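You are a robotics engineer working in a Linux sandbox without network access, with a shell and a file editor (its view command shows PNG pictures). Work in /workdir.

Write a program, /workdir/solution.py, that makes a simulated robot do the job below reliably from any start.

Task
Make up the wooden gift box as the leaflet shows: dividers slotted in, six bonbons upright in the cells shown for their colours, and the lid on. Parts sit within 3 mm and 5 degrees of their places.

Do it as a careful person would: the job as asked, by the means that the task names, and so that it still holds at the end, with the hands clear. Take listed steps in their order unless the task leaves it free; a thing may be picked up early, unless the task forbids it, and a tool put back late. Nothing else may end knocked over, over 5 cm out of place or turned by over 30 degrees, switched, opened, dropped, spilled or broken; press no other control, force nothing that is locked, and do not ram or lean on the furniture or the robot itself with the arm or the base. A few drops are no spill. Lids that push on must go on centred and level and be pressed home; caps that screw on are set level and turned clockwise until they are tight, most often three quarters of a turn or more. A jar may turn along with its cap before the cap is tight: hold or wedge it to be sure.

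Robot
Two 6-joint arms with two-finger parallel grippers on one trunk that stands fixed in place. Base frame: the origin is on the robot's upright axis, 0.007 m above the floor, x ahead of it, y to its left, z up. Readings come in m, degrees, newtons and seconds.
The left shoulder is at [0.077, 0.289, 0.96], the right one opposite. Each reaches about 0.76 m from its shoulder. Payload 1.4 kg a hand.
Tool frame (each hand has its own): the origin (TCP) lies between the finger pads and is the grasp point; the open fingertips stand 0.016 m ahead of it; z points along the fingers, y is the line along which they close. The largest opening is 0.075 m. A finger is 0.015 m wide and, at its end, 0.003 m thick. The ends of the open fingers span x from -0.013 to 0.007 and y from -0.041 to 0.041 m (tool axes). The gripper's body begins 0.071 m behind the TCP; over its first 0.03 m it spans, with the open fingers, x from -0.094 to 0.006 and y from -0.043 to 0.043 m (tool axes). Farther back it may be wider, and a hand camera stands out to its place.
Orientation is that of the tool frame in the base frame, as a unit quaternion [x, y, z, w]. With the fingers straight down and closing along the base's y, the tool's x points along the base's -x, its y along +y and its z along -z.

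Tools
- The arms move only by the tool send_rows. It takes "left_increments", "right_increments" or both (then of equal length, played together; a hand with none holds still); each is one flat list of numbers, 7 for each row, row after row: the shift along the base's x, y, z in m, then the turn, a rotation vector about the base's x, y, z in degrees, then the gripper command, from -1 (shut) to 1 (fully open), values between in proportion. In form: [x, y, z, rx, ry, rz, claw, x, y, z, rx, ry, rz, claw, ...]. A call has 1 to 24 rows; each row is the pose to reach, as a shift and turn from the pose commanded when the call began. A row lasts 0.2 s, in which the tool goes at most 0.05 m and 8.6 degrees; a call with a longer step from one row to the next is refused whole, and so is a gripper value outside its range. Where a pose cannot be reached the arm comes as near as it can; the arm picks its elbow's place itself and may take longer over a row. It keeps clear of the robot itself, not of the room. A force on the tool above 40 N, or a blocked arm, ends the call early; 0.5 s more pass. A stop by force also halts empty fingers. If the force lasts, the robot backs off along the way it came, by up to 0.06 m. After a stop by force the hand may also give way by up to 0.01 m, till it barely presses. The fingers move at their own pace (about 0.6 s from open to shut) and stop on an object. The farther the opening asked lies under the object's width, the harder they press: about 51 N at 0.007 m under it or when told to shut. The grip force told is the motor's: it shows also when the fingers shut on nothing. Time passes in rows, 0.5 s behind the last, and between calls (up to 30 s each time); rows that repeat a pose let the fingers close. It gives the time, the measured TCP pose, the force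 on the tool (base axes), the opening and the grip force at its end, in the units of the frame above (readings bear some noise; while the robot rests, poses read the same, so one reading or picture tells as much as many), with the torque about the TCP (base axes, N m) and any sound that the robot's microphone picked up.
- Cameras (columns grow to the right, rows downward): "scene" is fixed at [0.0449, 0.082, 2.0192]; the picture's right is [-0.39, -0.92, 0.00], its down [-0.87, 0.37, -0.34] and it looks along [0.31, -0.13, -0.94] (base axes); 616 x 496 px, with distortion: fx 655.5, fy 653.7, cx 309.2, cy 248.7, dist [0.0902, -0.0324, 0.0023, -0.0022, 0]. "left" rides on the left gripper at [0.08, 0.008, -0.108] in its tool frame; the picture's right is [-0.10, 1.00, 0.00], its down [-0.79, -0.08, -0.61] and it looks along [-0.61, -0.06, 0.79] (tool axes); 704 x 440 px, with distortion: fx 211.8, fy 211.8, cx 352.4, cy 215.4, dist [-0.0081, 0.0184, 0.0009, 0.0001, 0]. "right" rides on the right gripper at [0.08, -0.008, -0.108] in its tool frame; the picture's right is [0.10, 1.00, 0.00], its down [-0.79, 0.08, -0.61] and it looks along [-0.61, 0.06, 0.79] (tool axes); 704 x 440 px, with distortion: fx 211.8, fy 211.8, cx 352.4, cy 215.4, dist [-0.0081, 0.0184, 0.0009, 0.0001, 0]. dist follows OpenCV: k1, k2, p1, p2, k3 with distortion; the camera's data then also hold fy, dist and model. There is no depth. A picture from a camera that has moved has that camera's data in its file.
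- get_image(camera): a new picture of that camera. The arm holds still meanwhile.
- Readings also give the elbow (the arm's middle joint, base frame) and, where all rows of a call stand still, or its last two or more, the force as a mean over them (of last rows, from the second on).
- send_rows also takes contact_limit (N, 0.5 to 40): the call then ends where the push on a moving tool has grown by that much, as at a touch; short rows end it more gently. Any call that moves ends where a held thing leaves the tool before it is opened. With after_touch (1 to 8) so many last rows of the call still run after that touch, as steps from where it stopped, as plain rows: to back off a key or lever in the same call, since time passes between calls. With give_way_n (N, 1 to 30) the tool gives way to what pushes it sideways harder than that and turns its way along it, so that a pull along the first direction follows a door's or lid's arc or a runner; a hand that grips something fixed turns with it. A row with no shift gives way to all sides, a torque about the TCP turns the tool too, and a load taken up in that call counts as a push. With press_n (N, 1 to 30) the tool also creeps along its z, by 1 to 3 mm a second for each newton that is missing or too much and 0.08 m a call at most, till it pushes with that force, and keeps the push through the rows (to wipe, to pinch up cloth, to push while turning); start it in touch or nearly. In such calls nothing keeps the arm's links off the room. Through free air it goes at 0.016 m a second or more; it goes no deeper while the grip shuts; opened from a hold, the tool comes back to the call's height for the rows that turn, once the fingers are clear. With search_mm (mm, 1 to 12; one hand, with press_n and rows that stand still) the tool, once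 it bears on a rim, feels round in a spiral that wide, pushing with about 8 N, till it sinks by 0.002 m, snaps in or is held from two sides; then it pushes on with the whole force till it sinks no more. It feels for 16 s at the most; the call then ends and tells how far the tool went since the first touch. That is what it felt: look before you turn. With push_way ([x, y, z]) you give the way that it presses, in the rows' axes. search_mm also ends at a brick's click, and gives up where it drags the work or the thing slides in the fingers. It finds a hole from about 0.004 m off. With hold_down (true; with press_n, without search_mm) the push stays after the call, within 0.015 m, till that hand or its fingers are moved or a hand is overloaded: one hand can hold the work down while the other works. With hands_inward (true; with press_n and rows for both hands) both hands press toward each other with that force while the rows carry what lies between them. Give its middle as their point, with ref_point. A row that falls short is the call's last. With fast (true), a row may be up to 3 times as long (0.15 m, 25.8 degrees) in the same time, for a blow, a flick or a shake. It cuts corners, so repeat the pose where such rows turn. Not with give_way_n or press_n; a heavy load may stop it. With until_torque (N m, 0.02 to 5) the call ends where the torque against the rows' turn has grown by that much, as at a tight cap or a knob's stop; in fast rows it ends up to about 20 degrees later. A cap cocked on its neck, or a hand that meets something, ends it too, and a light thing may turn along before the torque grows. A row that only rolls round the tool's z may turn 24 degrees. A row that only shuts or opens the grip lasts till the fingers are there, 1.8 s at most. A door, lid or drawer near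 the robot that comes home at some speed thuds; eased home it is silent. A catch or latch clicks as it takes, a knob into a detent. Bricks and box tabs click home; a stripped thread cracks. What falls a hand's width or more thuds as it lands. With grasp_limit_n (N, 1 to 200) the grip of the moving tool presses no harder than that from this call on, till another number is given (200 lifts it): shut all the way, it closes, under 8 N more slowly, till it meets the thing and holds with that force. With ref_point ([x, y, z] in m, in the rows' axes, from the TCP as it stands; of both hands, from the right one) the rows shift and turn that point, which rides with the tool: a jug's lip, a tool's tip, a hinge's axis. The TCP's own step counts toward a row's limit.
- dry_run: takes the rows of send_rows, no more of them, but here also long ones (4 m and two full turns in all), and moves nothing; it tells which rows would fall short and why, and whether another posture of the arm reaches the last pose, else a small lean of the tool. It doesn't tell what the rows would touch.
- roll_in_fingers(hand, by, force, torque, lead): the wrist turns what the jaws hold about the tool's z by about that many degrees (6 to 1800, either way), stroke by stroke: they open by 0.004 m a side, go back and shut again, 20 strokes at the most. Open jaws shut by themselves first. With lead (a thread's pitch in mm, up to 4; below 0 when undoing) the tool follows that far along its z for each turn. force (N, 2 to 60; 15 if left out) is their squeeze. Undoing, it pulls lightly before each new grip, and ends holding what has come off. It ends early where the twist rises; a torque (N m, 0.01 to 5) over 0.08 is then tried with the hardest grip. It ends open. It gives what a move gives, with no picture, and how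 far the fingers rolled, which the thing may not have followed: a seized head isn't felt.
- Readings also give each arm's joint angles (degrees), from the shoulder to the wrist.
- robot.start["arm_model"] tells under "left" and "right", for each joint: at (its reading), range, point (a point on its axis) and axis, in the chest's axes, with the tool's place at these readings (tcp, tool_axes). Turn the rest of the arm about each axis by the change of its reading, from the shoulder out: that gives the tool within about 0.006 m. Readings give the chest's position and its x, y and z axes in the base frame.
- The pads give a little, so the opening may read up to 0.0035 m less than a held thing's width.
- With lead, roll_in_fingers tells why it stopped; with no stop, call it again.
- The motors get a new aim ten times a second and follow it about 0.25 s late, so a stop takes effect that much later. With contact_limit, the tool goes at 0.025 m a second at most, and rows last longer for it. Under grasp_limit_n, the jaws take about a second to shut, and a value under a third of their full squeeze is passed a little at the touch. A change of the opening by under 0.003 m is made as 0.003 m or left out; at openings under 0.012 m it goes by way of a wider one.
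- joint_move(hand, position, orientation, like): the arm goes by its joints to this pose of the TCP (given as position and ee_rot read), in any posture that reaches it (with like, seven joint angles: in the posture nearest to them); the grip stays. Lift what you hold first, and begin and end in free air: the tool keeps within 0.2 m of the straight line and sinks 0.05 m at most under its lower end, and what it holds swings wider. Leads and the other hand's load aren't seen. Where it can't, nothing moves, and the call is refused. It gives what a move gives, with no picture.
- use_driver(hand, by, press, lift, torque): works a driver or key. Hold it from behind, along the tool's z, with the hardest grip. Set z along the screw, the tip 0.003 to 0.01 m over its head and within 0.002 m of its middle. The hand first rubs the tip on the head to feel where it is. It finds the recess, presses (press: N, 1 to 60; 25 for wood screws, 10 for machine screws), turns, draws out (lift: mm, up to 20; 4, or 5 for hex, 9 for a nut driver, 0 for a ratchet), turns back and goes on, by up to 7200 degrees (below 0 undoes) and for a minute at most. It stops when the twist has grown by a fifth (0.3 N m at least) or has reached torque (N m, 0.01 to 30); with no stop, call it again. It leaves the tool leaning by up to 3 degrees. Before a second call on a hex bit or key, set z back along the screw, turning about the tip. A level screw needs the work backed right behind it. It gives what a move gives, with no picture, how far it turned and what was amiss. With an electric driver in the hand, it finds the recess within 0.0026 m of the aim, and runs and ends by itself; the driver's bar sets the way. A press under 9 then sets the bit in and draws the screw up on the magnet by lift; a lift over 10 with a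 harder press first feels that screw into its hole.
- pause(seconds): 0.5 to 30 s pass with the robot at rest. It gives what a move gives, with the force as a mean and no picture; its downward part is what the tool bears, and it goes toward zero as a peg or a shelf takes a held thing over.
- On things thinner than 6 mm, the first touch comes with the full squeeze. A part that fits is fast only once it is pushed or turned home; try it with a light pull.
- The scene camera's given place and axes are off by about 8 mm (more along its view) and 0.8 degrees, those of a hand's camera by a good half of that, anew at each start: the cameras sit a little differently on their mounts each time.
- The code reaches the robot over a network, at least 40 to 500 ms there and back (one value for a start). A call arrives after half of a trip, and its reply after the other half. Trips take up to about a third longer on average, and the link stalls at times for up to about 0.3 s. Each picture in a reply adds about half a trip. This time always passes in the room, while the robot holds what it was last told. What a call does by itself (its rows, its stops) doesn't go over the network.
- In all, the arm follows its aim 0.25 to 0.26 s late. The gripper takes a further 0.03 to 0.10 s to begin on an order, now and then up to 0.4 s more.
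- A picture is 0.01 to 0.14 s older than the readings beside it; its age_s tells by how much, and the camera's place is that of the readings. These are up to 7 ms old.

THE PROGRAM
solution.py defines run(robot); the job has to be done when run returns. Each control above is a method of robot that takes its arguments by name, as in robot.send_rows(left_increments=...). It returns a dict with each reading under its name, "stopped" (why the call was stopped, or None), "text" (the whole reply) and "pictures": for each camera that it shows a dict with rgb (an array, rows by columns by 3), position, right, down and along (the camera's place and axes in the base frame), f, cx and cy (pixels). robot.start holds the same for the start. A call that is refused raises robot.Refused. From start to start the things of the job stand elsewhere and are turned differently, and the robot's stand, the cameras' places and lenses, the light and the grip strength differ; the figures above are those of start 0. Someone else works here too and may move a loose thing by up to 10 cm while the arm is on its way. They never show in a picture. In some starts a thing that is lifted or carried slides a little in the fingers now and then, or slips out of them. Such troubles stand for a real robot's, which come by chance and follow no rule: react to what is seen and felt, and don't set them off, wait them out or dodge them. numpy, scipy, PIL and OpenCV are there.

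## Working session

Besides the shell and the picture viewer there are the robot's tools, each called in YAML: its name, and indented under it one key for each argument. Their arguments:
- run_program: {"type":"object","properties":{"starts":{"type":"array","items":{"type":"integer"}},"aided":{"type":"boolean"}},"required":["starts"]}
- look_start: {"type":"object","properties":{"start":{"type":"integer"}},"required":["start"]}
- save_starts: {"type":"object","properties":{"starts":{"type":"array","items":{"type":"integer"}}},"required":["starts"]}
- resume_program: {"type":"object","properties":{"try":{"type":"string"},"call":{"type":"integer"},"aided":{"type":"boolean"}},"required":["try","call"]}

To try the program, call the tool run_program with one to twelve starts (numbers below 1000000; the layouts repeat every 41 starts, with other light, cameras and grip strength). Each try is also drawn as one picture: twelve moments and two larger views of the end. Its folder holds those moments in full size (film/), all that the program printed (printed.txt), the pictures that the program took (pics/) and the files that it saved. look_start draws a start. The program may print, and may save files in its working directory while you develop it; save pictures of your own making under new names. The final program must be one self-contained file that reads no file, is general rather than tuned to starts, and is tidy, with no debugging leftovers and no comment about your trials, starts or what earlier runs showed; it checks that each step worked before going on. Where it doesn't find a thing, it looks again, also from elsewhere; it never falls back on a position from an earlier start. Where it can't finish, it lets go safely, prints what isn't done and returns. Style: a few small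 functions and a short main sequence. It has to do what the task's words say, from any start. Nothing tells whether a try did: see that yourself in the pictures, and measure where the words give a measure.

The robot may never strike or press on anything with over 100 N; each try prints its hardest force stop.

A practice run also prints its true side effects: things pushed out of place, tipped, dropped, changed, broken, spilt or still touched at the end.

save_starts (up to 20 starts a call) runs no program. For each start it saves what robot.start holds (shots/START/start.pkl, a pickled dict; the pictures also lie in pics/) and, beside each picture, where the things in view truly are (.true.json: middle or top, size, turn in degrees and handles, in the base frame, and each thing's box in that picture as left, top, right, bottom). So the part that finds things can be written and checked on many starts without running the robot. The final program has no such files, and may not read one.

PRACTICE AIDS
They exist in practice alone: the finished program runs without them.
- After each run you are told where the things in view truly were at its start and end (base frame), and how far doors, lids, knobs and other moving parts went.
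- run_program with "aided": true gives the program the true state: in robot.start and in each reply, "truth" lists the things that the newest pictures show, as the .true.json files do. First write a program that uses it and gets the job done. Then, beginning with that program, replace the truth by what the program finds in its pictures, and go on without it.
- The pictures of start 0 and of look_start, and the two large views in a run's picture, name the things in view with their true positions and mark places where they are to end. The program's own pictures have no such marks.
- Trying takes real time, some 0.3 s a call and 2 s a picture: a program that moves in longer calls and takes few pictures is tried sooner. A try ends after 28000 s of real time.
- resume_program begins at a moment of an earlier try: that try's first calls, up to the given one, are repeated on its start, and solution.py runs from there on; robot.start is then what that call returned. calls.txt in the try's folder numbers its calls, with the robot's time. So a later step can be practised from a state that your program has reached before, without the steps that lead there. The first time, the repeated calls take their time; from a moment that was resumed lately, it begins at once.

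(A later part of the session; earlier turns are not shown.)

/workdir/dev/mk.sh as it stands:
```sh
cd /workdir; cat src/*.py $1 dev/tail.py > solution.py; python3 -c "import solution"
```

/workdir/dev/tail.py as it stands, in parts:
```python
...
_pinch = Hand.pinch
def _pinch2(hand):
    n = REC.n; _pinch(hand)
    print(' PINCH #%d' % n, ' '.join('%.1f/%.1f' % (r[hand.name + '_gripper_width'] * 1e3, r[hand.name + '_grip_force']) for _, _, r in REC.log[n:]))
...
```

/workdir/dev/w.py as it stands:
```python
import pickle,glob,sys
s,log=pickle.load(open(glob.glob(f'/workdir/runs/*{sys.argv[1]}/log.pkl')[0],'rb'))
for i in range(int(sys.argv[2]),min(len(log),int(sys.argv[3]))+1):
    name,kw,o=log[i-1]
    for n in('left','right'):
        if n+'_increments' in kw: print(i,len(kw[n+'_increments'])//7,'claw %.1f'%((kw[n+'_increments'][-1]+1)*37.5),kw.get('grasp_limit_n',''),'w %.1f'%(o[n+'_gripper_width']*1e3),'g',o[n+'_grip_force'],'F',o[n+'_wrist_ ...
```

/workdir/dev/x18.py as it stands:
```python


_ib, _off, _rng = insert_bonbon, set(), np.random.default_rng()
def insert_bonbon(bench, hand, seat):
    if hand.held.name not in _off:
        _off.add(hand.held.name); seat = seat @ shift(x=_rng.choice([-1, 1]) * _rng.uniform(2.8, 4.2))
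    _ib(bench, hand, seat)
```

run_program:
  starts: [359,362,209,334,296,298]
  aided: true

```text
start 359: the program ran to its end; ended at 280 s after 114 calls; force stops 0; side effects: none; picture: runs/087_start359/film.png
truly, at the start (base frame, m): wooden gift box middle [0.46, 0.11, 0.757], turned -169.0 degrees; long divider middle [0.344, 0.286, 0.758], turned -27.0 degrees; short divider middle [0.326, 0.251, 0.758], turned -27.0 degrees; short divider middle [0.308, 0.215, 0.758], turned -27.0 degrees; brown bonbon middle [0.334, -0.027, 0.754], turned 90.0 degrees; purple bonbon middle [0.392, -0.027, 0.754], turned 90.0 degrees; green bonbon middle [0.392, -0.085, 0.754], turned 90.0 degrees; orange bonbon middle [0.45, -0.027, 0.754], turned 90.0 degrees; pink bonbon middle [0.45, -0.085, 0.754], turned 90.0 degrees; white bonbon middle [0.508, -0.085, 0.754], turned 90.0 degrees; gift box lid middle [0.492, 0.391, 0.752], turned 97.0 degrees; slat rack middle [0.326, 0.251, 0.746], turned -117.0 degrees; bonbon dish middle [0.421, -0.056, 0.741], turned -90.0 degrees; yellow bonbon middle [0.334, -0.085, 0.754], turned 90.0 degrees; blue bonbon middle [0.508, -0.027, 0.754], turned 90.0 degrees; gift box leaflet middle [0.721, 0.174, 0.87], turned -93.0 degrees
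truly, at the end (base frame, m): wooden gift box middle [0.448, 0.121, 0.757], turned -169.0 degrees; long divider middle [0.449, 0.121, 0.751], turned 11.0 degrees; short divider middle [0.427, 0.117, 0.751], turned -79.0 degrees; short divider middle [0.471, 0.125, 0.751], turned -79.0 degrees; brown bonbon middle [0.334, -0.027, 0.754], turned 90.0 degrees; purple bonbon middle [0.392, -0.027, 0.754], turned 90.0 degrees; green bonbon middle [0.392, -0.085, 0.754], turned 90.0 degrees; orange bonbon middle [0.45, -0.027, 0.754], turned 90.0 degrees; pink bonbon middle [0.45, -0.085, 0.754], turned 90.0 degrees; white bonbon middle [0.508, -0.085, 0.754], turned 90.0 degrees; gift box lid middle [0.492, 0.391, 0.752], turned 97.0 degrees; bonbon dish middle [0.421, -0.056, 0.741], turned -90.0 degrees; yellow bonbon middle [0.334, -0.085, 0.754], turned 90.0 degrees; blue bonbon middle [0.508, -0.027, 0.754], turned 90.0 degrees; slat rack middle [0.326, 0.25, 0.746], turned -117.0 degrees; gift box leaflet middle [0.721, 0.174, 0.87], turned -93.0 degrees
^^^^^^^^^^^^^^^^
TypeError: _pinch2() got an unexpected keyword argument 'in_cell'

END calls 114 pics 43 t 279.8 cpu 78

start 362: the program ran to its end; ended at 292 s after 113 calls; force stops 0; side effects: none; picture: runs/087_start362/film.png
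truly, at the start (base frame, m): wooden gift box middle [0.471, 0.181, 0.765], turned 121.0 degrees; long divider middle [0.334, 0.417, 0.766], turned 36.0 degrees; short divider middle [0.357, 0.385, 0.766], turned 36.0 degrees; short divider middle [0.38, 0.352, 0.766], turned 36.0 degrees; brown bonbon middle [0.361, 0.01, 0.761], turned 91.0 degrees; purple bonbon middle [0.419, 0.01, 0.761], turned 91.0 degrees; green bonbon middle [0.419, -0.048, 0.761], turned 91.0 degrees; orange bonbon middle [0.477, 0.011, 0.761], turned 91.0 degrees; pink bonbon middle [0.477, -0.047, 0.761], turned 91.0 degrees; white bonbon middle [0.535, -0.046, 0.761], turned 91.0 degrees; gift box lid middle [0.495, 0.461, 0.759], turned -67.0 degrees; slat rack middle [0.357, 0.385, 0.754], turned -54.0 degrees; yellow bonbon middle [0.361, -0.048, 0.761], turned 91.0 degrees; bonbon dish middle [0.448, -0.018, 0.749], turned -89.0 degrees; blue bonbon middle [0.535, 0.012, 0.761], turned 91.0 degrees; gift box leaflet middle [0.729, 0.297, 0.877], turned -88.0 degrees
truly, at the end (base frame, m): wooden gift box middle [0.455, 0.186, 0.765], turned 122.0 degrees; long divider middle [0.455, 0.186, 0.759], turned -58.0 degrees; short divider middle [0.467, 0.167, 0.759], turned 32.0 degrees; short divider middle [0.443, 0.205, 0.759], turned 32.0 degrees; brown bonbon middle [0.361, 0.01, 0.761], turned 91.0 degrees; purple bonbon middle [0.419, 0.01, 0.761], turned 91.0 degrees; green bonbon middle [0.419, -0.048, 0.761], turned 91.0 degrees; orange bonbon middle [0.477, 0.011, 0.761], turned 91.0 degrees; pink bonbon middle [0.477, -0.047, 0.761], turned 91.0 degrees; white bonbon middle [0.535, -0.046, 0.761], turned 91.0 degrees; gift box lid middle [0.495, 0.461, 0.759], turned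 -67.0 degrees; bonbon dish middle [0.448, -0.018, 0.749], turned -89.0 degrees; yellow bonbon middle [0.361, -0.048, 0.761], turned 91.0 degrees; blue bonbon middle [0.535, 0.012, 0.761], turned 91.0 degrees; slat rack middle [0.357, 0.385, 0.754], turned -54.0 degrees
^^^^^^^^^^^^^^^^
TypeError: _pinch2() got an unexpected keyword argument 'in_cell'

END calls 113 pics 42 t 291.4 cpu 79

start 209: the program ran to its end; ended at 336 s after 134 calls; force stops 0; side effects: none; picture: runs/087_start209/film.png
truly, at the start (base frame, m): wooden gift box middle [0.562, -0.027, 0.75], turned 174.0 degrees; long divider middle [0.451, 0.264, 0.751], turned 6.0 degrees; short divider middle [0.455, 0.224, 0.751], turned 6.0 degrees; short divider middle [0.459, 0.184, 0.751], turned 6.0 degrees; brown bonbon middle [0.35, -0.123, 0.747], turned 86.0 degrees; purple bonbon middle [0.407, -0.127, 0.747], turned 86.0 degrees; green bonbon middle [0.403, -0.185, 0.747], turned 86.0 degrees; orange bonbon middle [0.465, -0.131, 0.747], turned 86.0 degrees; pink bonbon middle [0.461, -0.189, 0.747], turned 86.0 degrees; white bonbon middle [0.519, -0.193, 0.747], turned 86.0 degrees; gift box lid middle [0.61, 0.178, 0.744], turned -120.0 degrees; yellow bonbon middle [0.345, -0.181, 0.747], turned 86.0 degrees; bonbon dish middle [0.434, -0.158, 0.734], turned -94.0 degrees; blue bonbon middle [0.523, -0.136, 0.747], turned 86.0 degrees; slat rack middle [0.455, 0.224, 0.739], turned -84.0 degrees
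truly, at the end (base frame, m): wooden gift box middle [0.416, 0.034, 0.75], turned -88.0 degrees; long divider middle [0.416, 0.035, 0.744], turned -88.0 degrees; short divider middle [0.416, 0.012, 0.744], turned 2.0 degrees; short divider middle [0.415, 0.057, 0.744], turned 1.0 degrees; brown bonbon middle [0.35, -0.123, 0.747], turned 86.0 degrees; purple bonbon middle [0.407, -0.127, 0.747], turned 86.0 degrees; green bonbon middle [0.403, -0.185, 0.747], turned 86.0 degrees; orange bonbon middle [0.465, -0.131, 0.747], turned 86.0 degrees; pink bonbon middle [0.461, -0.189, 0.747], turned 86.0 degrees; white bonbon middle [0.519, -0.193, 0.747], turned 86.0 degrees; gift box lid middle [0.61, 0.178, 0.744], turned -120.0 degrees; bonbon dish middle [0.434, -0.158, 0.734], turned -94.0 degrees; yellow bonbon middle [0.345, -0.181, 0.747], turned 86.0 degrees; blue bonbon middle [0.523, -0.136, 0.747], turned 86.0 degrees; slat rack middle [0.455, 0.225, 0.739], turned -84.0 degrees
^^^^^^^^^^^^^^^^
TypeError: _pinch2() got an unexpected keyword argument 'in_cell'

END calls 134 pics 48 t 335.7 cpu 92

start 334: the program ran to its end; ended at 264 s after 115 calls; force stops 0; side effects: none; picture: runs/087_start334/film.png
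truly, at the start (base frame, m): wooden gift box middle [0.384, 0.113, 0.763], turned 172.0 degrees; long divider middle [0.278, 0.37, 0.764], turned -11.0 degrees; short divider middle [0.27, 0.33, 0.764], turned -11.0 degrees; short divider middle [0.263, 0.291, 0.764], turned -11.0 degrees; brown bonbon middle [0.314, -0.033, 0.76], turned 94.0 degrees; purple bonbon middle [0.372, -0.03, 0.76], turned 94.0 degrees; green bonbon middle [0.375, -0.088, 0.76], turned 94.0 degrees; orange bonbon middle [0.43, -0.026, 0.76], turned 94.0 degrees; pink bonbon middle [0.433, -0.084, 0.76], turned 94.0 degrees; white bonbon middle [0.491, -0.08, 0.76], turned 94.0 degrees; gift box lid middle [0.5, 0.367, 0.758], turned 80.0 degrees; slat rack middle [0.27, 0.33, 0.752], turned -101.0 degrees; blue bonbon middle [0.488, -0.022, 0.76], turned 94.0 degrees; bonbon dish middle [0.402, -0.057, 0.747], turned -86.0 degrees; yellow bonbon middle [0.317, -0.091, 0.76], turned 94.0 degrees; gift box leaflet middle [0.739, 0.199, 0.876], turned -98.0 degrees
truly, at the end (base frame, m): wooden gift box middle [0.376, 0.124, 0.763], turned 172.0 degrees; long divider middle [0.376, 0.124, 0.757], turned -8.0 degrees; short divider middle [0.398, 0.121, 0.758], turned -98.0 degrees; short divider middle [0.355, 0.127, 0.757], turned -98.0 degrees; brown bonbon middle [0.314, -0.033, 0.76], turned 94.0 degrees; purple bonbon middle [0.372, -0.03, 0.76], turned 94.0 degrees; green bonbon middle [0.375, -0.088, 0.76], turned 94.0 degrees; orange bonbon middle [0.43, -0.026, 0.76], turned 94.0 degrees; pink bonbon middle [0.433, -0.084, 0.76], turned 94.0 degrees; white bonbon middle [0.491, -0.08, 0.76], turned 94.0 degrees; gift box lid middle [0.5, 0.367, 0.758], turned 80.0 degrees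; bonbon dish middle [0.402, -0.057, 0.747], turned -86.0 degrees; yellow bonbon middle [0.317, -0.091, 0.76], turned 94.0 degrees; blue bonbon middle [0.488, -0.022, 0.76], turned 94.0 degrees; slat rack middle [0.27, 0.33, 0.752], turned -101.0 degrees
^^^^^^^^^^^^^^^^
TypeError: _pinch2() got an unexpected keyword argument 'in_cell'

END calls 115 pics 42 t 263.6 cpu 77

start 296: the program ran to its end; ended at 297 s after 118 calls; force stops 0; side effects: none; picture: runs/087_start296/film.png
truly, at the start (base frame, m): wooden gift box middle [0.482, 0.089, 0.753], turned -174.0 degrees; long divider middle [0.338, 0.274, 0.754], turned -6.0 degrees; short divider middle [0.334, 0.235, 0.754], turned -6.0 degrees; short divider middle [0.33, 0.195, 0.754], turned -6.0 degrees; brown bonbon middle [0.382, -0.104, 0.749], turned 85.0 degrees; purple bonbon middle [0.44, -0.109, 0.749], turned 85.0 degrees; green bonbon middle [0.435, -0.167, 0.749], turned 85.0 degrees; orange bonbon middle [0.498, -0.114, 0.749], turned 85.0 degrees; pink bonbon middle [0.493, -0.172, 0.749], turned 85.0 degrees; white bonbon middle [0.55, -0.177, 0.749], turned 85.0 degrees; gift box lid middle [0.493, 0.281, 0.747], turned 91.0 degrees; slat rack middle [0.334, 0.235, 0.742], turned -96.0 degrees; yellow bonbon middle [0.377, -0.162, 0.749], turned 85.0 degrees; bonbon dish middle [0.466, -0.141, 0.737], turned -95.0 degrees; blue bonbon middle [0.555, -0.12, 0.749], turned 85.0 degrees
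truly, at the end (base frame, m): wooden gift box middle [0.473, 0.102, 0.753], turned -174.0 degrees; long divider middle [0.473, 0.101, 0.747], turned 6.0 degrees; short divider middle [0.452, 0.099, 0.747], turned -84.0 degrees; short divider middle [0.495, 0.104, 0.747], turned -84.0 degrees; brown bonbon middle [0.382, -0.104, 0.749], turned 85.0 degrees; purple bonbon middle [0.44, -0.109, 0.749], turned 85.0 degrees; green bonbon middle [0.435, -0.167, 0.749], turned 85.0 degrees; orange bonbon middle [0.498, -0.114, 0.749], turned 85.0 degrees; pink bonbon middle [0.493, -0.172, 0.749], turned 85.0 degrees; white bonbon middle [0.55, -0.177, 0.749], turned 85.0 degrees; gift box lid middle [0.493, 0.281, 0.747], turned 91.0 degrees; bonbon dish middle [0.466, -0.141, 0.737], turned -95.0 degrees; yellow bonbon middle [0.377, -0.162, 0.749], turned 85.0 degrees; blue bonbon middle [0.555, -0.12, 0.749], turned 85.0 degrees; slat rack middle [0.334, 0.233, 0.742], turned -95.0 degrees
^^^^^^^^^^^^^^^^
TypeError: _pinch2() got an unexpected keyword argument 'in_cell'

END calls 118 pics 44 t 296.3 cpu 85

start 298: the program ran to its end; ended at 469 s after 161 calls; force stops 0; side effects: none; picture: runs/087_start298/film.png
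truly, at the start (base frame, m): wooden gift box middle [0.669, -0.022, 0.754], turned 8.0 degrees; long divider middle [0.547, 0.15, 0.755], turned -28.0 degrees; short divider middle [0.528, 0.115, 0.755], turned -28.0 degrees; short divider middle [0.51, 0.079, 0.755], turned -28.0 degrees; brown bonbon middle [0.403, -0.236, 0.75], turned 96.0 degrees; purple bonbon middle [0.461, -0.23, 0.75], turned 96.0 degrees; green bonbon middle [0.467, -0.288, 0.75], turned 96.0 degrees; orange bonbon middle [0.519, -0.224, 0.75], turned 96.0 degrees; pink bonbon middle [0.525, -0.281, 0.75], turned 96.0 degrees; white bonbon middle [0.583, -0.275, 0.75], turned 96.0 degrees; gift box lid middle [0.493, -0.068, 0.748], turned -102.0 degrees; yellow bonbon middle [0.41, -0.294, 0.75], turned 96.0 degrees; slat rack middle [0.528, 0.115, 0.743], turned -118.0 degrees; bonbon dish middle [0.493, -0.256, 0.738], turned -84.0 degrees
truly, at the end (base frame, m): wooden gift box middle [0.417, -0.022, 0.754], turned 91.0 degrees; long divider middle [0.417, -0.021, 0.748], turned -89.0 degrees; short divider middle [0.418, -0.044, 0.748], turned 1.0 degrees; short divider middle [0.417, 0.001, 0.748], turned 0.0 degrees; brown bonbon middle [0.403, -0.236, 0.75], turned 96.0 degrees; purple bonbon middle [0.461, -0.23, 0.75], turned 96.0 degrees; green bonbon middle [0.467, -0.288, 0.75], turned 96.0 degrees; orange bonbon middle [0.519, -0.224, 0.75], turned 96.0 degrees; pink bonbon middle [0.525, -0.281, 0.75], turned 96.0 degrees; white bonbon middle [0.583, -0.275, 0.75], turned 96.0 degrees; gift box lid middle [0.712, -0.289, 0.748], turned -178.0 degrees; bonbon dish middle [0.493, -0.256, 0.738], turned -84.0 degrees; yellow bonbon middle [0.41, -0.294, 0.75], turned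 96.0 degrees; blue bonbon middle [0.576, -0.217, 0.75], turned 96.0 degrees; slat rack middle [0.528, 0.115, 0.743], turned -118.0 degrees
^^^^^^^^^^^^^^^
TypeError: _pinch2() got an unexpected keyword argument 'in_cell'

END calls 161 pics 56 t 467.6 cpu 106
```

```bash
cd /workdir; for f in runs/087_*/out.txt; do echo == $f; grep -E "PINCH|^Trying|^Stop" $f | cut -c1-170 | awk '!/PINCH/ || NF!=5'; done
```

```text
== runs/087_start209/out.txt
== runs/087_start296/out.txt
== runs/087_start298/out.txt
== runs/087_start334/out.txt
== runs/087_start359/out.txt
== runs/087_start362/out.txt
```

```bash
cd /workdir; sed -i 's/^def _pinch2(hand):/def _pinch2(hand, in_cell):/; s/n = REC.n; _pinch(hand)/n = REC.n; _pinch(hand, in_cell)/; s/print(. PINCH #%d. % n,/print(" PINCH%s #%d" % ("c" * in_cell, n),/' dev/tail.py; tail -5 dev/tail.py | cut -c1-120; sh dev/mk.sh dev/x18.py
```

```text
_pinch = Hand.pinch
def _pinch2(hand, in_cell):
    n = REC.n; _pinch(hand, in_cell)
    print(" PINCH%s #%d" % ("c" * in_cell, n), ' '.join('%.1f/%.1f' % (r[hand.name + '_gripper_width'] * 1e3, r[hand.nam
Hand.pinch = _pinch2
```

run_program:
  starts: [359,362,209,334,296]
  aided: true

```text
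start 359: the program ran to its end; ended at 1308 s after 636 calls; force stops 0; side effects: none; picture: runs/088_start359/film.png
truly, at the start (base frame, m): wooden gift box middle [0.46, 0.11, 0.757], turned -169.0 degrees; long divider middle [0.344, 0.286, 0.758], turned -27.0 degrees; short divider middle [0.326, 0.251, 0.758], turned -27.0 degrees; short divider middle [0.308, 0.215, 0.758], turned -27.0 degrees; brown bonbon middle [0.334, -0.027, 0.754], turned 90.0 degrees; purple bonbon middle [0.392, -0.027, 0.754], turned 90.0 degrees; green bonbon middle [0.392, -0.085, 0.754], turned 90.0 degrees; orange bonbon middle [0.45, -0.027, 0.754], turned 90.0 degrees; pink bonbon middle [0.45, -0.085, 0.754], turned 90.0 degrees; white bonbon middle [0.508, -0.085, 0.754], turned 90.0 degrees; gift box lid middle [0.492, 0.391, 0.752], turned 97.0 degrees; slat rack middle [0.326, 0.251, 0.746], turned -117.0 degrees; bonbon dish middle [0.421, -0.056, 0.741], turned -90.0 degrees; yellow bonbon middle [0.334, -0.085, 0.754], turned 90.0 degrees; blue bonbon middle [0.508, -0.027, 0.754], turned 90.0 degrees; gift box leaflet middle [0.721, 0.174, 0.87], turned -93.0 degrees
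truly, at the end (base frame, m): wooden gift box middle [0.451, 0.116, 0.757], turned -170.0 degrees; gift box lid middle [0.45, 0.115, 0.785], turned 10.0 degrees; slat rack middle [0.325, 0.249, 0.746], turned -117.0 degrees; yellow bonbon middle [0.334, -0.085, 0.754], turned 90.0 degrees; bonbon dish middle [0.421, -0.056, 0.741], turned -90.0 degrees; price rail middle [0.574, 0.716, 0.763], turned 3.0 degrees
pink bonbon 0.1, orange bonbon 0.5, white bonbon 1.3, purple bonbon 0.8, lid 0.5
END calls 636 pics 221 t 1308.1 cpu 105

start 362: the program ran to its end; ended at 1228 s after 544 calls; force stops 0; side effects: none; picture: runs/088_start362/film.png
truly, at the start (base frame, m): wooden gift box middle [0.471, 0.181, 0.765], turned 121.0 degrees; long divider middle [0.334, 0.417, 0.766], turned 36.0 degrees; short divider middle [0.357, 0.385, 0.766], turned 36.0 degrees; short divider middle [0.38, 0.352, 0.766], turned 36.0 degrees; brown bonbon middle [0.361, 0.01, 0.761], turned 91.0 degrees; purple bonbon middle [0.419, 0.01, 0.761], turned 91.0 degrees; green bonbon middle [0.419, -0.048, 0.761], turned 91.0 degrees; orange bonbon middle [0.477, 0.011, 0.761], turned 91.0 degrees; pink bonbon middle [0.477, -0.047, 0.761], turned 91.0 degrees; white bonbon middle [0.535, -0.046, 0.761], turned 91.0 degrees; gift box lid middle [0.495, 0.461, 0.759], turned -67.0 degrees; slat rack middle [0.357, 0.385, 0.754], turned -54.0 degrees; yellow bonbon middle [0.361, -0.048, 0.761], turned 91.0 degrees; bonbon dish middle [0.448, -0.018, 0.749], turned -89.0 degrees; blue bonbon middle [0.535, 0.012, 0.761], turned 91.0 degrees; gift box leaflet middle [0.729, 0.297, 0.877], turned -88.0 degrees
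truly, at the end (base frame, m): wooden gift box middle [0.461, 0.186, 0.765], turned 122.0 degrees; gift box lid middle [0.46, 0.185, 0.793], turned -58.0 degrees; slat rack middle [0.357, 0.384, 0.754], turned -55.0 degrees; yellow bonbon middle [0.361, -0.048, 0.761], turned 91.0 degrees; gift box leaflet middle [0.729, 0.297, 0.877], turned -88.0 degrees
pink bonbon 1.4, orange bonbon 0.3, white bonbon 1.7, purple bonbon 0.9, lid 0.3
END calls 544 pics 187 t 1227.6 cpu 101

start 209: the program ran to its end; ended at 1555 s after 674 calls; force stops 0; side effects: none; picture: runs/088_start209/film.png
truly, at the start (base frame, m): wooden gift box middle [0.562, -0.027, 0.75], turned 174.0 degrees; long divider middle [0.451, 0.264, 0.751], turned 6.0 degrees; short divider middle [0.455, 0.224, 0.751], turned 6.0 degrees; short divider middle [0.459, 0.184, 0.751], turned 6.0 degrees; brown bonbon middle [0.35, -0.123, 0.747], turned 86.0 degrees; purple bonbon middle [0.407, -0.127, 0.747], turned 86.0 degrees; green bonbon middle [0.403, -0.185, 0.747], turned 86.0 degrees; orange bonbon middle [0.465, -0.131, 0.747], turned 86.0 degrees; pink bonbon middle [0.461, -0.189, 0.747], turned 86.0 degrees; white bonbon middle [0.519, -0.193, 0.747], turned 86.0 degrees; gift box lid middle [0.61, 0.178, 0.744], turned -120.0 degrees; yellow bonbon middle [0.345, -0.181, 0.747], turned 86.0 degrees; bonbon dish middle [0.434, -0.158, 0.734], turned -94.0 degrees; blue bonbon middle [0.523, -0.136, 0.747], turned 86.0 degrees; slat rack middle [0.455, 0.224, 0.739], turned -84.0 degrees
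truly, at the end (base frame, m): wooden gift box middle [0.422, 0.038, 0.75], turned -90.0 degrees; gift box lid middle [0.422, 0.038, 0.778], turned -90.0 degrees; yellow bonbon middle [0.345, -0.181, 0.747], turned 86.0 degrees; slat rack middle [0.455, 0.224, 0.739], turned -85.0 degrees; bonbon dish middle [0.434, -0.158, 0.734], turned -94.0 degrees; blue bonbon middle [0.523, -0.136, 0.747], turned 86.0 degrees
pink bonbon 1.2, orange bonbon 2.2, white bonbon 1.7, purple bonbon 0.7, lid 0.3
END calls 674 pics 208 t 1555.4 cpu 135

start 334: the program ran to its end; ended at 1677 s after 835 calls; force stops 0; side effects: none; picture: runs/088_start334/film.png
truly, at the start (base frame, m): wooden gift box middle [0.384, 0.113, 0.763], turned 172.0 degrees; long divider middle [0.278, 0.37, 0.764], turned -11.0 degrees; short divider middle [0.27, 0.33, 0.764], turned -11.0 degrees; short divider middle [0.263, 0.291, 0.764], turned -11.0 degrees; brown bonbon middle [0.314, -0.033, 0.76], turned 94.0 degrees; purple bonbon middle [0.372, -0.03, 0.76], turned 94.0 degrees; green bonbon middle [0.375, -0.088, 0.76], turned 94.0 degrees; orange bonbon middle [0.43, -0.026, 0.76], turned 94.0 degrees; pink bonbon middle [0.433, -0.084, 0.76], turned 94.0 degrees; white bonbon middle [0.491, -0.08, 0.76], turned 94.0 degrees; gift box lid middle [0.5, 0.367, 0.758], turned 80.0 degrees; slat rack middle [0.27, 0.33, 0.752], turned -101.0 degrees; blue bonbon middle [0.488, -0.022, 0.76], turned 94.0 degrees; bonbon dish middle [0.402, -0.057, 0.747], turned -86.0 degrees; yellow bonbon middle [0.317, -0.091, 0.76], turned 94.0 degrees; gift box leaflet middle [0.739, 0.199, 0.876], turned -98.0 degrees
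truly, at the end (base frame, m): wooden gift box middle [0.376, 0.127, 0.763], turned 174.0 degrees; gift box lid middle [0.376, 0.127, 0.791], turned -6.0 degrees; slat rack middle [0.27, 0.33, 0.752], turned -100.0 degrees; yellow bonbon middle [0.317, -0.091, 0.76], turned 94.0 degrees; bonbon dish middle [0.402, -0.057, 0.747], turned -86.0 degrees; price rail middle [0.583, 0.695, 0.769], turned 2.0 degrees
pink bonbon 0.7, orange bonbon 1.8, white bonbon 1.4, purple bonbon 0.1, lid 0.3
END calls 835 pics 283 t 1676.7 cpu 130

start 296: the program ran to its end; ended at 1442 s after 648 calls; force stops 0; side effects: none; picture: runs/088_start296/film.png
truly, at the start (base frame, m): wooden gift box middle [0.482, 0.089, 0.753], turned -174.0 degrees; long divider middle [0.338, 0.274, 0.754], turned -6.0 degrees; short divider middle [0.334, 0.235, 0.754], turned -6.0 degrees; short divider middle [0.33, 0.195, 0.754], turned -6.0 degrees; brown bonbon middle [0.382, -0.104, 0.749], turned 85.0 degrees; purple bonbon middle [0.44, -0.109, 0.749], turned 85.0 degrees; green bonbon middle [0.435, -0.167, 0.749], turned 85.0 degrees; orange bonbon middle [0.498, -0.114, 0.749], turned 85.0 degrees; pink bonbon middle [0.493, -0.172, 0.749], turned 85.0 degrees; white bonbon middle [0.55, -0.177, 0.749], turned 85.0 degrees; gift box lid middle [0.493, 0.281, 0.747], turned 91.0 degrees; slat rack middle [0.334, 0.235, 0.742], turned -96.0 degrees; yellow bonbon middle [0.377, -0.162, 0.749], turned 85.0 degrees; bonbon dish middle [0.466, -0.141, 0.737], turned -95.0 degrees; blue bonbon middle [0.555, -0.12, 0.749], turned 85.0 degrees
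truly, at the end (base frame, m): wooden gift box middle [0.472, 0.096, 0.753], turned -173.0 degrees; gift box lid middle [0.472, 0.096, 0.78], turned -173.0 degrees; slat rack middle [0.334, 0.234, 0.742], turned -96.0 degrees; yellow bonbon middle [0.377, -0.162, 0.749], turned 85.0 degrees; bonbon dish middle [0.466, -0.141, 0.737], turned -95.0 degrees; price rail middle [0.631, 0.614, 0.759], turned 1.0 degrees; cross brace middle [0.63, 0.66, 0.764], turned 1.0 degrees
pink bonbon 0.2, orange bonbon 0.4, white bonbon 1.0, purple bonbon 0.5, lid 0.5
END calls 648 pics 218 t 1441.5 cpu 118
```

```bash
cd /workdir; for f in runs/088_*/out.txt; do echo == $f; grep -E "PINCH|^Trying|^Stop" $f | cut -c1-170 | awk '!/PINCH/ || NF!=5'; done
```

```text
== runs/088_start209/out.txt
Trying again: the brown bonbon is not where it was
 PINCH #218 33.6/0.1 29.8/0.8 46.4/0.1 32.6/0.1 29.1/2.6 29.1/2.2
 PINCH #243 31.4/0.0 28.8/1.6 44.8/0.1 30.7/0.1 27.8/5.3 31.7/0.1 28.2/3.2 28.2/2.8
 PINCH #265 31.4/0.1 28.8/1.8 44.8/0.1 30.7/0.0 27.5/4.8 31.7/0.1 28.2/3.7 28.2/3.3
 PINCH #340 31.0/0.1 27.8/4.8 32.0/0.0 28.5/2.9 28.5/2.8
 PINCH #423 30.7/0.0 27.8/5.6 31.7/0.0 28.5/3.1 28.5/2.8
 PINCH #548 31.0/0.0 27.8/4.3 31.7/0.0 28.5/3.3 28.5/3.3
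== runs/088_start296/out.txt
Trying again: the short divider has slid in the fingers
 PINCH #144 31.0/0.0 27.7/4.4 31.7/0.0 29.0/1.3 43.9/0.1 31.0/0.1 27.7/4.7 31.7/0.0 28.1/3.3 28.1/3.4
 PINCHc #183 31.4/0.1 28.4/1.0
 PINCH #225 31.4/0.0 28.7/1.2 44.6/0.1 30.7/0.0 27.4/4.0 27.4/4.1
 PINCHc #258 31.4/0.0 28.7/1.2
 PINCH #299 31.0/0.0 27.7/4.4 31.7/0.0 28.4/3.5 28.4/3.0
 PINCHc #330 31.7/0.1 29.0/0.4 32.0/0.1 29.0/1.1
Trying again: the orange bonbon is not where it was
 PINCHc #418 31.4/0.0 28.7/1.6
== runs/088_start334/out.txt
 PINCH #118 31.0/0.0 27.7/4.4 31.7/0.1 28.4/2.8 28.4/2.5
 PINCHc #147 31.4/0.0 28.7/1.8
 PINCH #185 31.0/0.0 28.4/1.2 44.2/0.1 30.4/0.1 27.1/4.0 27.1/4.6
 PINCHc #224 31.0/0.0 28.4/1.0
 PINCHc #308 31.4/0.1 28.7/1.8
 PINCHc #380 31.7/0.0 29.0/0.9
 PINCHc #460 31.0/0.1 28.1/0.1 31.0/0.0 27.1/0.7
Trying again: the left hand was stopped: stopped in row 7 (left hand): the held thing left the tool; the commanded pose is now the measured one
 PINCH #703 31.4/0.1 28.7/1.7 44.6/0.1 30.7/0.0 28.4/2.4 28.4/3.0
Trying again: the left hand was stopped: stopped in row 7 (left hand): the held thing left the tool; the commanded pose is now the measured one
 PINCHc #758 31.0/0.0 28.4/1.8
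Trying again: the left hand was stopped: stopped in row 15 (left hand): the held thing left the tool; the commanded pose is now the measured one
== runs/088_start359/out.txt
 PINCH #428 30.9/0.0 27.6/5.1 31.8/0.0 29.1/1.5 44.1/0.1 30.9/0.0 27.9/4.9 31.8/0.1 29.1/1.4 44.1/0.0 30.9/0.0 27.9/4.7 31.8/0.0 28.2/3.1 28.2/3.0
 PINCHc #479 30.6/0.2 27.6/4.4 31.5/0.1 28.8/1.3
 PINCH #528 30.6/0.0 27.6/4.8 31.5/0.1 27.9/3.3 27.9/3.1
== runs/088_start362/out.txt
 PINCH #115 30.8/0.1 27.6/5.0 31.8/0.2 28.3/2.8 28.3/3.2
 PINCHc #150 31.1/0.1 28.7/1.6
 PINCHc #286 31.1/0.0 27.6/5.1 31.8/0.1 29.0/1.4
 PINCHc #361 31.5/0.1 28.7/1.0
 PINCH #404 30.8/0.1 27.6/5.0 31.8/0.0 28.3/3.4 28.3/3.4
Trying again: the lid is not where it was
```

```bash
cd /workdir; grep -E "" runs/088_start334/out.txt | sed -n '/SEAT #4[34]/,/PICK #5[2-9]/p' | cut -c1-190 | head -40; echo; sed -n '/PINCH #703/,/PICK.*lid/p' runs/088_start334/out.txt | grep -v "box \[" | cut -c1-170 | head -60
```

```text
 PINCH #703 31.4/0.1 28.7/1.7 44.6/0.1 30.7/0.0 28.4/2.4 28.4/3.0
   #710 TEXT ["left joints allow a turn about the tool's z of: [170.0, -70.0]", 'stopped in row 7 (left hand): the held thing left the tool; the commanded pose is now the
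Trying again: the left hand was stopped: stopped in row 7 (left hand): the held thing left the tool; the commanded pose is now the measured one
 BACK #710
 SEEK #716 pu [376 -35] ('pu', [378, -33, -4], '') 1.25 t0 ('T', [372, -25, 760], 0)
 PICK #716 purple bonbon left at [378.2 -33.7 742. ] tilt 15 yaw -4 to yaw -7 roll 8
  #722 purple bonbon [ 0.5 -0.8 24.9 -0.3  0.2 -0.1] q 1.00 F [0 0 1] z 5.8
  #725 purple bonbon [ 0.3  0.2 -1.5 -0.1 -0.   0.1] q 0.93 F [-1  1  1] z 5.9
 PINCH #725 31.4/0.0 28.1/2.9 28.1/3.5
  #731 [-1.3 -1.7 48.3  0.2 -0.4 -0.1] T[-1.3 -1.8 47.5] 0 q 1.00 0.72 slid [-0.9  2.5 -0.1] F0 w28.1
  #733 [ 0.7  0.5 49.8 -0.2 -0.3  0.3] T[ 1.5  0.5 49.5] 0 q 0.99 0.72 slid [-0.9  2.5 -0.1] F0 w28.1
  #735 [-2.8  1.4 22.3 -0.  -0.2  0.3] T[-2.6  1.  21.5] 0 q 0.99 0.77 slid [-0.9  2.5 -0.1] F0 w28.1
  #737 [-2.1  0.1 22.1  0.  -0.1  0.2] T[-1.4 -0.8 21.5] 0 q 1.00 0.78 slid [-0.9  2.5 -0.1] F0 w28.1
  #739 [-3.   0.1  2.6 -0.  -0.1  0.2] T[-2.4 -0.9  1.5] 0 q 0.99 0.00 slid [-0.9  2.5 -0.1] F1 w28.1
 SEAT #746 purple bonbon 3.5 [-3.1  0.3] T[-3.6  0.9  0.5] 0 0.98
 PICK #746 purple bonbon left at [429.5 139.4 742.8] tilt 15 yaw -7 to yaw -7 roll 8
  #751 purple bonbon [-1.2 -3.  37.8 -0.1 -0.6 -0.8] q 0.00 F [ 0 -1  0] z 5.5
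  #754 purple bonbon [ 0.9  0.6 14.2  0.  -0.2  0.1] q 0.00 F [ 0 -1  1] z 5.3
  #756 purple bonbon [ 0.7  0.7 15.2  0.  -0.3  0.2] q 0.00 F [0 0 0] z 5.3
  #758 purple bonbon [ 0.7  0.7 -0.1 -0.2 -0.2  0.2] q 0.00 F [-1 -1  0] z 5.7
   #760 TEXT ["left joints allow a turn about the tool's z of: [140.0, -100.0]", 'stopped in row 3 (left hand): the held thing left the tool; the commanded pose is now th
 PINCHc #758 31.0/0.0 28.4/1.8
  #763 [-1.3 -0.2 47.6  0.1  0.3  0.1] T[-0.5  0.3 47.5] 0 q 1.00 0.82 slid [-0.7  1.3  0.2] F-1 w28.4
  #765 [ 0.5 -0.8 52.3 -0.1  0.1  0.1] T[ 0.6 -0.6 51.5] 0 q 1.00 0.80 slid [-0.7  1.3  0.2] F1 w28.4
  #767 [ 0.1 -0.3 23.3  0.  -0.   0.2] T[ 0.5  0.4 22.5] 0 q 1.00 0.81 slid [-0.7  1.3  0.2] F0 w28.4
  #769 [-0.3  0.5  2.1  0.   0.1  0.3] T[0.4 1.4 1.5] 0 q 0.99 0.69 slid [-0.7  1.3  0.2] F0 w28.4
 SEAT #776 purple bonbon 0.2 [0.4 0.2] T[0.5 0.4 0.5] 0 0.96
 SEAT #779 long divider 0.0 [0. 0. 0. 0. 0. 0.] T[0. 0. 0.] 0 0.00
 SEAT #782 short divider 0.6 [ 0.   0.  -0.   0.  -0.   0.5] T[-0.3 -0.1  0. ] 0 0.00
 SEAT #785 short divider 0.0 [ 0.  0.  0.  0. -0. -0.] T[ 0.7 -0.   0. ] 0 0.00
 SEAT #787 green bonbon 1.5 [0.1 1.2] T[0.3 1.7 0.5] 0 0.94
 SEAT #789 brown bonbon 1.5 [-1.6  1.3] T[-0.4  0.3  0.5] 0 0.95
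 SEAT #791 pink bonbon 0.7 [0.1 0.3] T[0.1 1.  0.5] 0 1.00
 SEAT #794 orange bonbon 1.8 [-2.   0.6] T[-1.3  0.9  0.5] 0 1.00
 SEAT #796 white bonbon 1.4 [0.3 1.2] T[-0.8  1.6  0.5] 0 0.96
 SEAT #798 purple bonbon 0.1 [0.4 0.2] T[0.5 0.4 0.5] 0 1.00
 PICK #798 lid left at [517.2 359.  731.8] tilt 25 yaw 81 to yaw -7 roll 0
```

```bash
cd /workdir; grep -B14 -A32 "PINCHc #460" runs/088_start334/out.txt | grep -v "box \[" | cut -c1-160
```

```text
 PINCH #423 31.0/0.1 27.7/3.6 27.7/4.1
  #430 [-4.3  2.8 46.2 -0.3  0.7 -0.7] T[-4.7  2.8 46.5] 1 q 0.94 0.72 slid [-0.3  1.4 -0.3] F-1 w25.7
  #432 [ 0.2  1.  48.6 -0.4  0.4 -0.4] T[-0.3  0.5 48.5] 1 q 0.95 0.72 slid [-0.3  1.4 -0.3] F1 w25.7
  #434 [-4.8  1.4 19.6 -0.2  0.7 -0.5] T[-4.4  0.8 19.5] 1 q 0.94 0.63 slid [-0.3  1.4 -0.3] F0 w25.7
  #436 [-2.1 -0.7 23.  -0.3  0.5 -0.5] T[-2.1 -0.8 22.5] 1 q 0.93 0.63 slid [-0.3  1.4 -0.3] F0 w25.7
  #438 [-5.5  0.3  0.6 -0.2  0.7 -0.6] T[-5.2 -0.3  0.5] 0 q 0.93 0.00 slid [-0.3  1.4 -0.3] F-2 w25.7
  #440 [-3.3 -0.9  6.3 -0.3  0.5 -0.6] T[-3.1 -1.   6.5] 0 q 0.94 0.00 slid [-0.3  1.4 -0.3] F0 w25.7
  #442 [-4.  -0.6  2.9 -0.3  0.6 -0.6] T[-4.  -1.1  2.5] 0 q 0.93 0.00 slid [-0.3  1.4 -0.3] F1 w25.7
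 SEAT #451 white bonbon 4.1 [-5.  -1.2] T[-3.9 -2.1  0.5] 0 0.98
 PICK #451 white bonbon left at [387.6 136.9 742. ] tilt 15 yaw -100 to yaw -100 roll 0
  #455 white bonbon [ 0.   1.5 37.2  0.5  0.7  0.3] q 0.00 F [0 0 1] z 5.1
  #458 white bonbon [ 0.5  0.2 14.3  0.2  0.4  0.8] q 0.00 F [-1  0  1] z 5.3
  #460 white bonbon [0.7 0.4 1.1 0.2 0.3 0.8] q 0.00 F [-1 -1  1] z 5.5
 PINCHc #460 31.0/0.1 28.1/0.1 31.0/0.0 27.1/0.7
  #467 [ 0.3 -0.6 49.  -0.   0.   0.7] T[ 1.2 -0.3 47.5] 0 q 0.99 0.73 slid [-0.5  1.5  0.1] F0 w27.1
  #469 [ 0.3  0.4 50.8 -0.  -0.   0.7] T[ 1.1  0.7 49.5] 0 q 0.99 0.71 slid [-0.5  1.5  0.1] F2 w27.1
  #471 [-0.9  0.4 22.9 -0.   0.1  0.8] T[ 0.1  0.5 21.5] 0 q 0.98 0.63 slid [-0.5  1.5  0.1] F1 w27.1
  #473 [-0.7  0.7  2.  -0.2  0.   0.9] T[-0.1  1.5  0.5] 0 q 0.96 0.00 slid [-0.5  1.5  0.1] F1 w27.1
  #475 [-0.6 -0.4  1.7 -0.3  0.1  0.8] T[0.1 0.5 0.5] 0 q 0.96 0.00 slid [-0.5  1.5  0.1] F0 w27.1
 SEAT #481 white bonbon 0.1 [ 0.7 -0.3] T[0.1 0.5 0.5] 0 0.96
 SEAT #483 long divider 0.0 [ 0.  0.  0. -0.  0. -0.] T[1.  0.2 0. ] 0 0.00
 SEAT #485 short divider 6.6 [ 0.  -0.  -0.   0.  -0.  -5.5] T[0.5 0.2 0. ] 0 0.00
 PICK #485 short divider left at [406.6 115.2 742.6] tilt 20 yaw -106 to yaw -100 roll 0
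  #489 short divider [-1.1  1.3 39.   0.2  0.3  0. ] q 0.00 F [0 0 1] z 5.1
  #492 short divider [-1.   0.7 14.9  0.2  0.1  0.9] q 0.00 F [-1  0  1] z 5.2
  #494 short divider [-1.  -0.1 14.3  0.2  0.1  0.8] q 0.00 F [0 1 1] z 5.3
  #496 short divider [ 0.4  0.8 14.8  0.2  0.1  0.4] q 0.00 F [0 0 1] z 5.2
  #498 short divider [ 0.4  0.1 -0.8 -0.1  0.2  0.7] q 0.00 F [-1  1  0] z 5.4
  #502 [ 0.  -2.7 46.4 -0.5  0.   0.1] T[-0.2 -2.  47. ] 0 q 0.99 0.89 slid [-0.2  1.1 -0.2] F0 w2.0
  #504 [ 0.9 -0.5 51.4  0.2 -0.2  0.4] T[ 0.5  0.2 52. ] 0 q 0.98 0.90 slid [-0.2  1.1 -0.2] F0 w2.0
  #506 [ 4.4  0.1 45.9 -0.  -7.4  0.5] T[ 3.5  0.6 46. ] 7 q 0.96 0.91 slid [-0.2  1.1 -0.2] F1 w2.0
  #509 [-0.3 -0.8 25.5  0.1 -0.8 -1.9] T[-0.7 -0.1 26. ] 1 q 0.99 0.88 slid [-0.2  1.1 -0.2] F0 w2.0
  #511 [ 0.4  0.2 22.1  0.2 -0.2  0.1] T[-0.8  0.9 23. ] 0 q 0.96 0.92 slid [-0.2  1.1 -0.2] F0 w2.0
  #513 [ 0.5 -0.4  4.6 -0.  -0.2  0.4] T[0.3 0.  5. ] 0 q 0.95 0.85 slid [-0.2  1.1 -0.2] F0 w2.0
  #515 [ 0.7  0.5 -0.   0.2 -0.2  0.5] T[0.2 1.  1. ] 0 q 0.92 0.79 slid [-0.2  1.1 -0.2] F5 w2.0
 SEAT #519 short divider 0.6 [ 0.   0.   0.  -0.  -0.   0.5] T[0.2 1.  0. ] 0 0.00
 SEAT #521 long divider 0.0 [ 0. -0.  0. -0. -0. -0.] T[1.  0.1 0. ] 0 0.00
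 SEAT #523 short divider 0.6 [ 0.   0.  -0.   0.  -0.   0.5] T[0.2 1.  0. ] 0 0.00
 SEAT #526 short divider 3.6 [-0.  0. -0. -0.  0.  3.] T[-0.4  1.   1. ] 2 0.00
```

```bash
cd /workdir; python3 dev/w.py 088_start334 423 446 | cut -c1-150; cat dev/t172.py | cut -c1-250
```

```text
424 3 claw 31.2 200 w 31.0 g 0.1 F [0.5, -0.3, 0.8] z 773.9
425 3 claw 28.2 1 w 27.7 g 3.6 F [-0.6, 1.1, 0.4] z 774.1
426 3 claw 0.0 1 w 27.7 g 4.1 F [-0.1, 0.6, 0.4] z 774.1
427 7 claw 0.0  w 27.7 g 3.7 F [2.2, 0.8, -0.8] z 786.0
428 14 claw 0.0  w 26.1 g 4.3 F [-0.2, -0.3, -0.6] z 820.5
429 14 claw 0.0  w 25.7 g 5.5 F [0.3, -1.6, -1.1] z 823.4
431 13 claw 0.0  w 25.7 g 4.9 F [1.0, 0.8, 0.7] z 826.3
433 18 claw 0.0  w 25.7 g 5.6 F [-0.1, -0.4, -0.3] z 797.0
435 12 claw 0.0  w 25.7 g 5.6 F [2.1, 2.3, 0.0] z 801.1
437 15 claw 0.0  w 25.7 g 5.3 F [2.8, 4.7, -1.8] z 778.7
439 12 claw 0.0  w 25.7 g 4.5 F [0.1, -0.4, 0.3] z 783.0
441 9 claw 0.0  w 25.7 g 4.8 F [-1.2, -0.4, 0.7] z 780.2
443 3 claw 30.2 1 w 30.7 g 0.1 F [-1.9, -2.7, 0.7] z 779.9
444 3 claw 30.2 200 w 30.7 g 0.1 F [-2.4, -2.8, 0.9] z 779.9
445 10 claw 30.2  w 30.7 g 0.0 F [0.1, -0.7, -1.0] z 821.5
import glob,pickle,numpy as np,sys
R=[]
for f in sorted(glob.glob('runs/0[3-6]*/log.pkl')):
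    if 'EXP' in open(f[:-7]+'out.txt').read(): continue
    s,log=pickle.load(open(f,'rb')); cur={}
    for i,(n,kw,r) in enumerate(log):
        if n!='send_rows': continue
        h='left' if 'left_increments' in kw else 'right'; claw=kw[h+'_increments'][-1]; w,F=r[h+'_gripper_width']*1e3,r[h+'_grip_force']
        if claw==-1 and kw.get('grasp_limit_n')==1 and h not in cur and w>20: cur[h]=[(i+1,w,F)]
        elif h in cur:
            if claw==-1: cur[h].append((i+1,w,F))
            else:
                c=cur.pop(h)
                if len(c)>3: R.append((f[5:-8],np.array(c)))
print(len(R))
for lo,hi in zip((0,1,1.3,1.6,2,2.5,3,3.5,4.2,5),(1,1.3,1.6,2,2.5,3,3.5,4.2,5,30)):
    S=[(f,c) for f,c in R if lo<=c[0,2]<hi]
    lost=[f for f,c in S if c[:,1].min()<20]; ch=[(f,int(c[0,0]),round(c[0,1],1),round(c[:,1].min(),1),c[:,2].max()) for f,c in S if 20<c[:,1].min()<c[0,1]-.8]
    print(lo,hi,len(S),'lost',len(lost),'tightened',len(ch),[tuple(map(str,x)) for x in ch[:4]])
```

```bash
cd /workdir; sed -i "s/runs\/0\[3-6\]\*/runs\/0[3-8]*/; s/ch\[:4\]/ch[:9]/; s/\[tuple(map(str,x)) for x in/[' '.join(map(str,x)) for x in/" dev/t172.py; timeout 550 python3 dev/t172.py
```

```text
1215
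0 1 36 lost 2 tightened 4 ['051_start259 173 30.9 26.2 15.4', '051_start261 149 28.3 27.4 1.3', '053_start267 195 28.8 26.6 5.3', '057_start293 331 28.6 27.8 2.4']
1 1.3 45 lost 4 tightened 4 ['034_start181 331 28.6 26.5 6.3', '044_start225 317 28.7 24.9 6.9', '045_start239 358 28.8 24.6 6.0', '064_start310 252 28.6 25.5 4.4']
1.3 1.6 48 lost 4 tightened 1 ['064_start308 145 27.1 23.8 6.2']
1.6 2 110 lost 2 tightened 2 ['044_start223 338 27.2 23.8 5.5', '053_start267 172 31.4 27.7 3.9']
2 2.5 190 lost 5 tightened 2 ['050_start261 139 24.9 23.2 5.2', '064_start308 118 28.4 26.6 5.0']
2.5 3 228 lost 6 tightened 3 ['048_start246 390 27.5 26.2 5.6', '050_start257 462 28.9 27.2 4.8', '066_start320 227 27.9 24.9 5.1']
3 3.5 230 lost 5 tightened 3 ['053_start277 232 28.1 25.0 6.1', '057_start294 266 25.8 21.7 16.1', '065_start309 158 26.1 20.3 5.9']
3.5 4.2 274 lost 8 tightened 4 ['044_start216 159 27.8 26.5 4.5', '045_start234 315 27.8 23.7 6.4', '045_start239 144 27.9 26.9 6.1', '088_start334 426 27.7 25.7 5.6']
4.2 5 43 lost 0 tightened 0 []
5 30 11 lost 1 tightened 3 ['032_start77 306 27.3 25.6 5.9', '040_start210 172 27.5 26.5 5.7', '051_start261 337 30.0 28.0 5.6']
```

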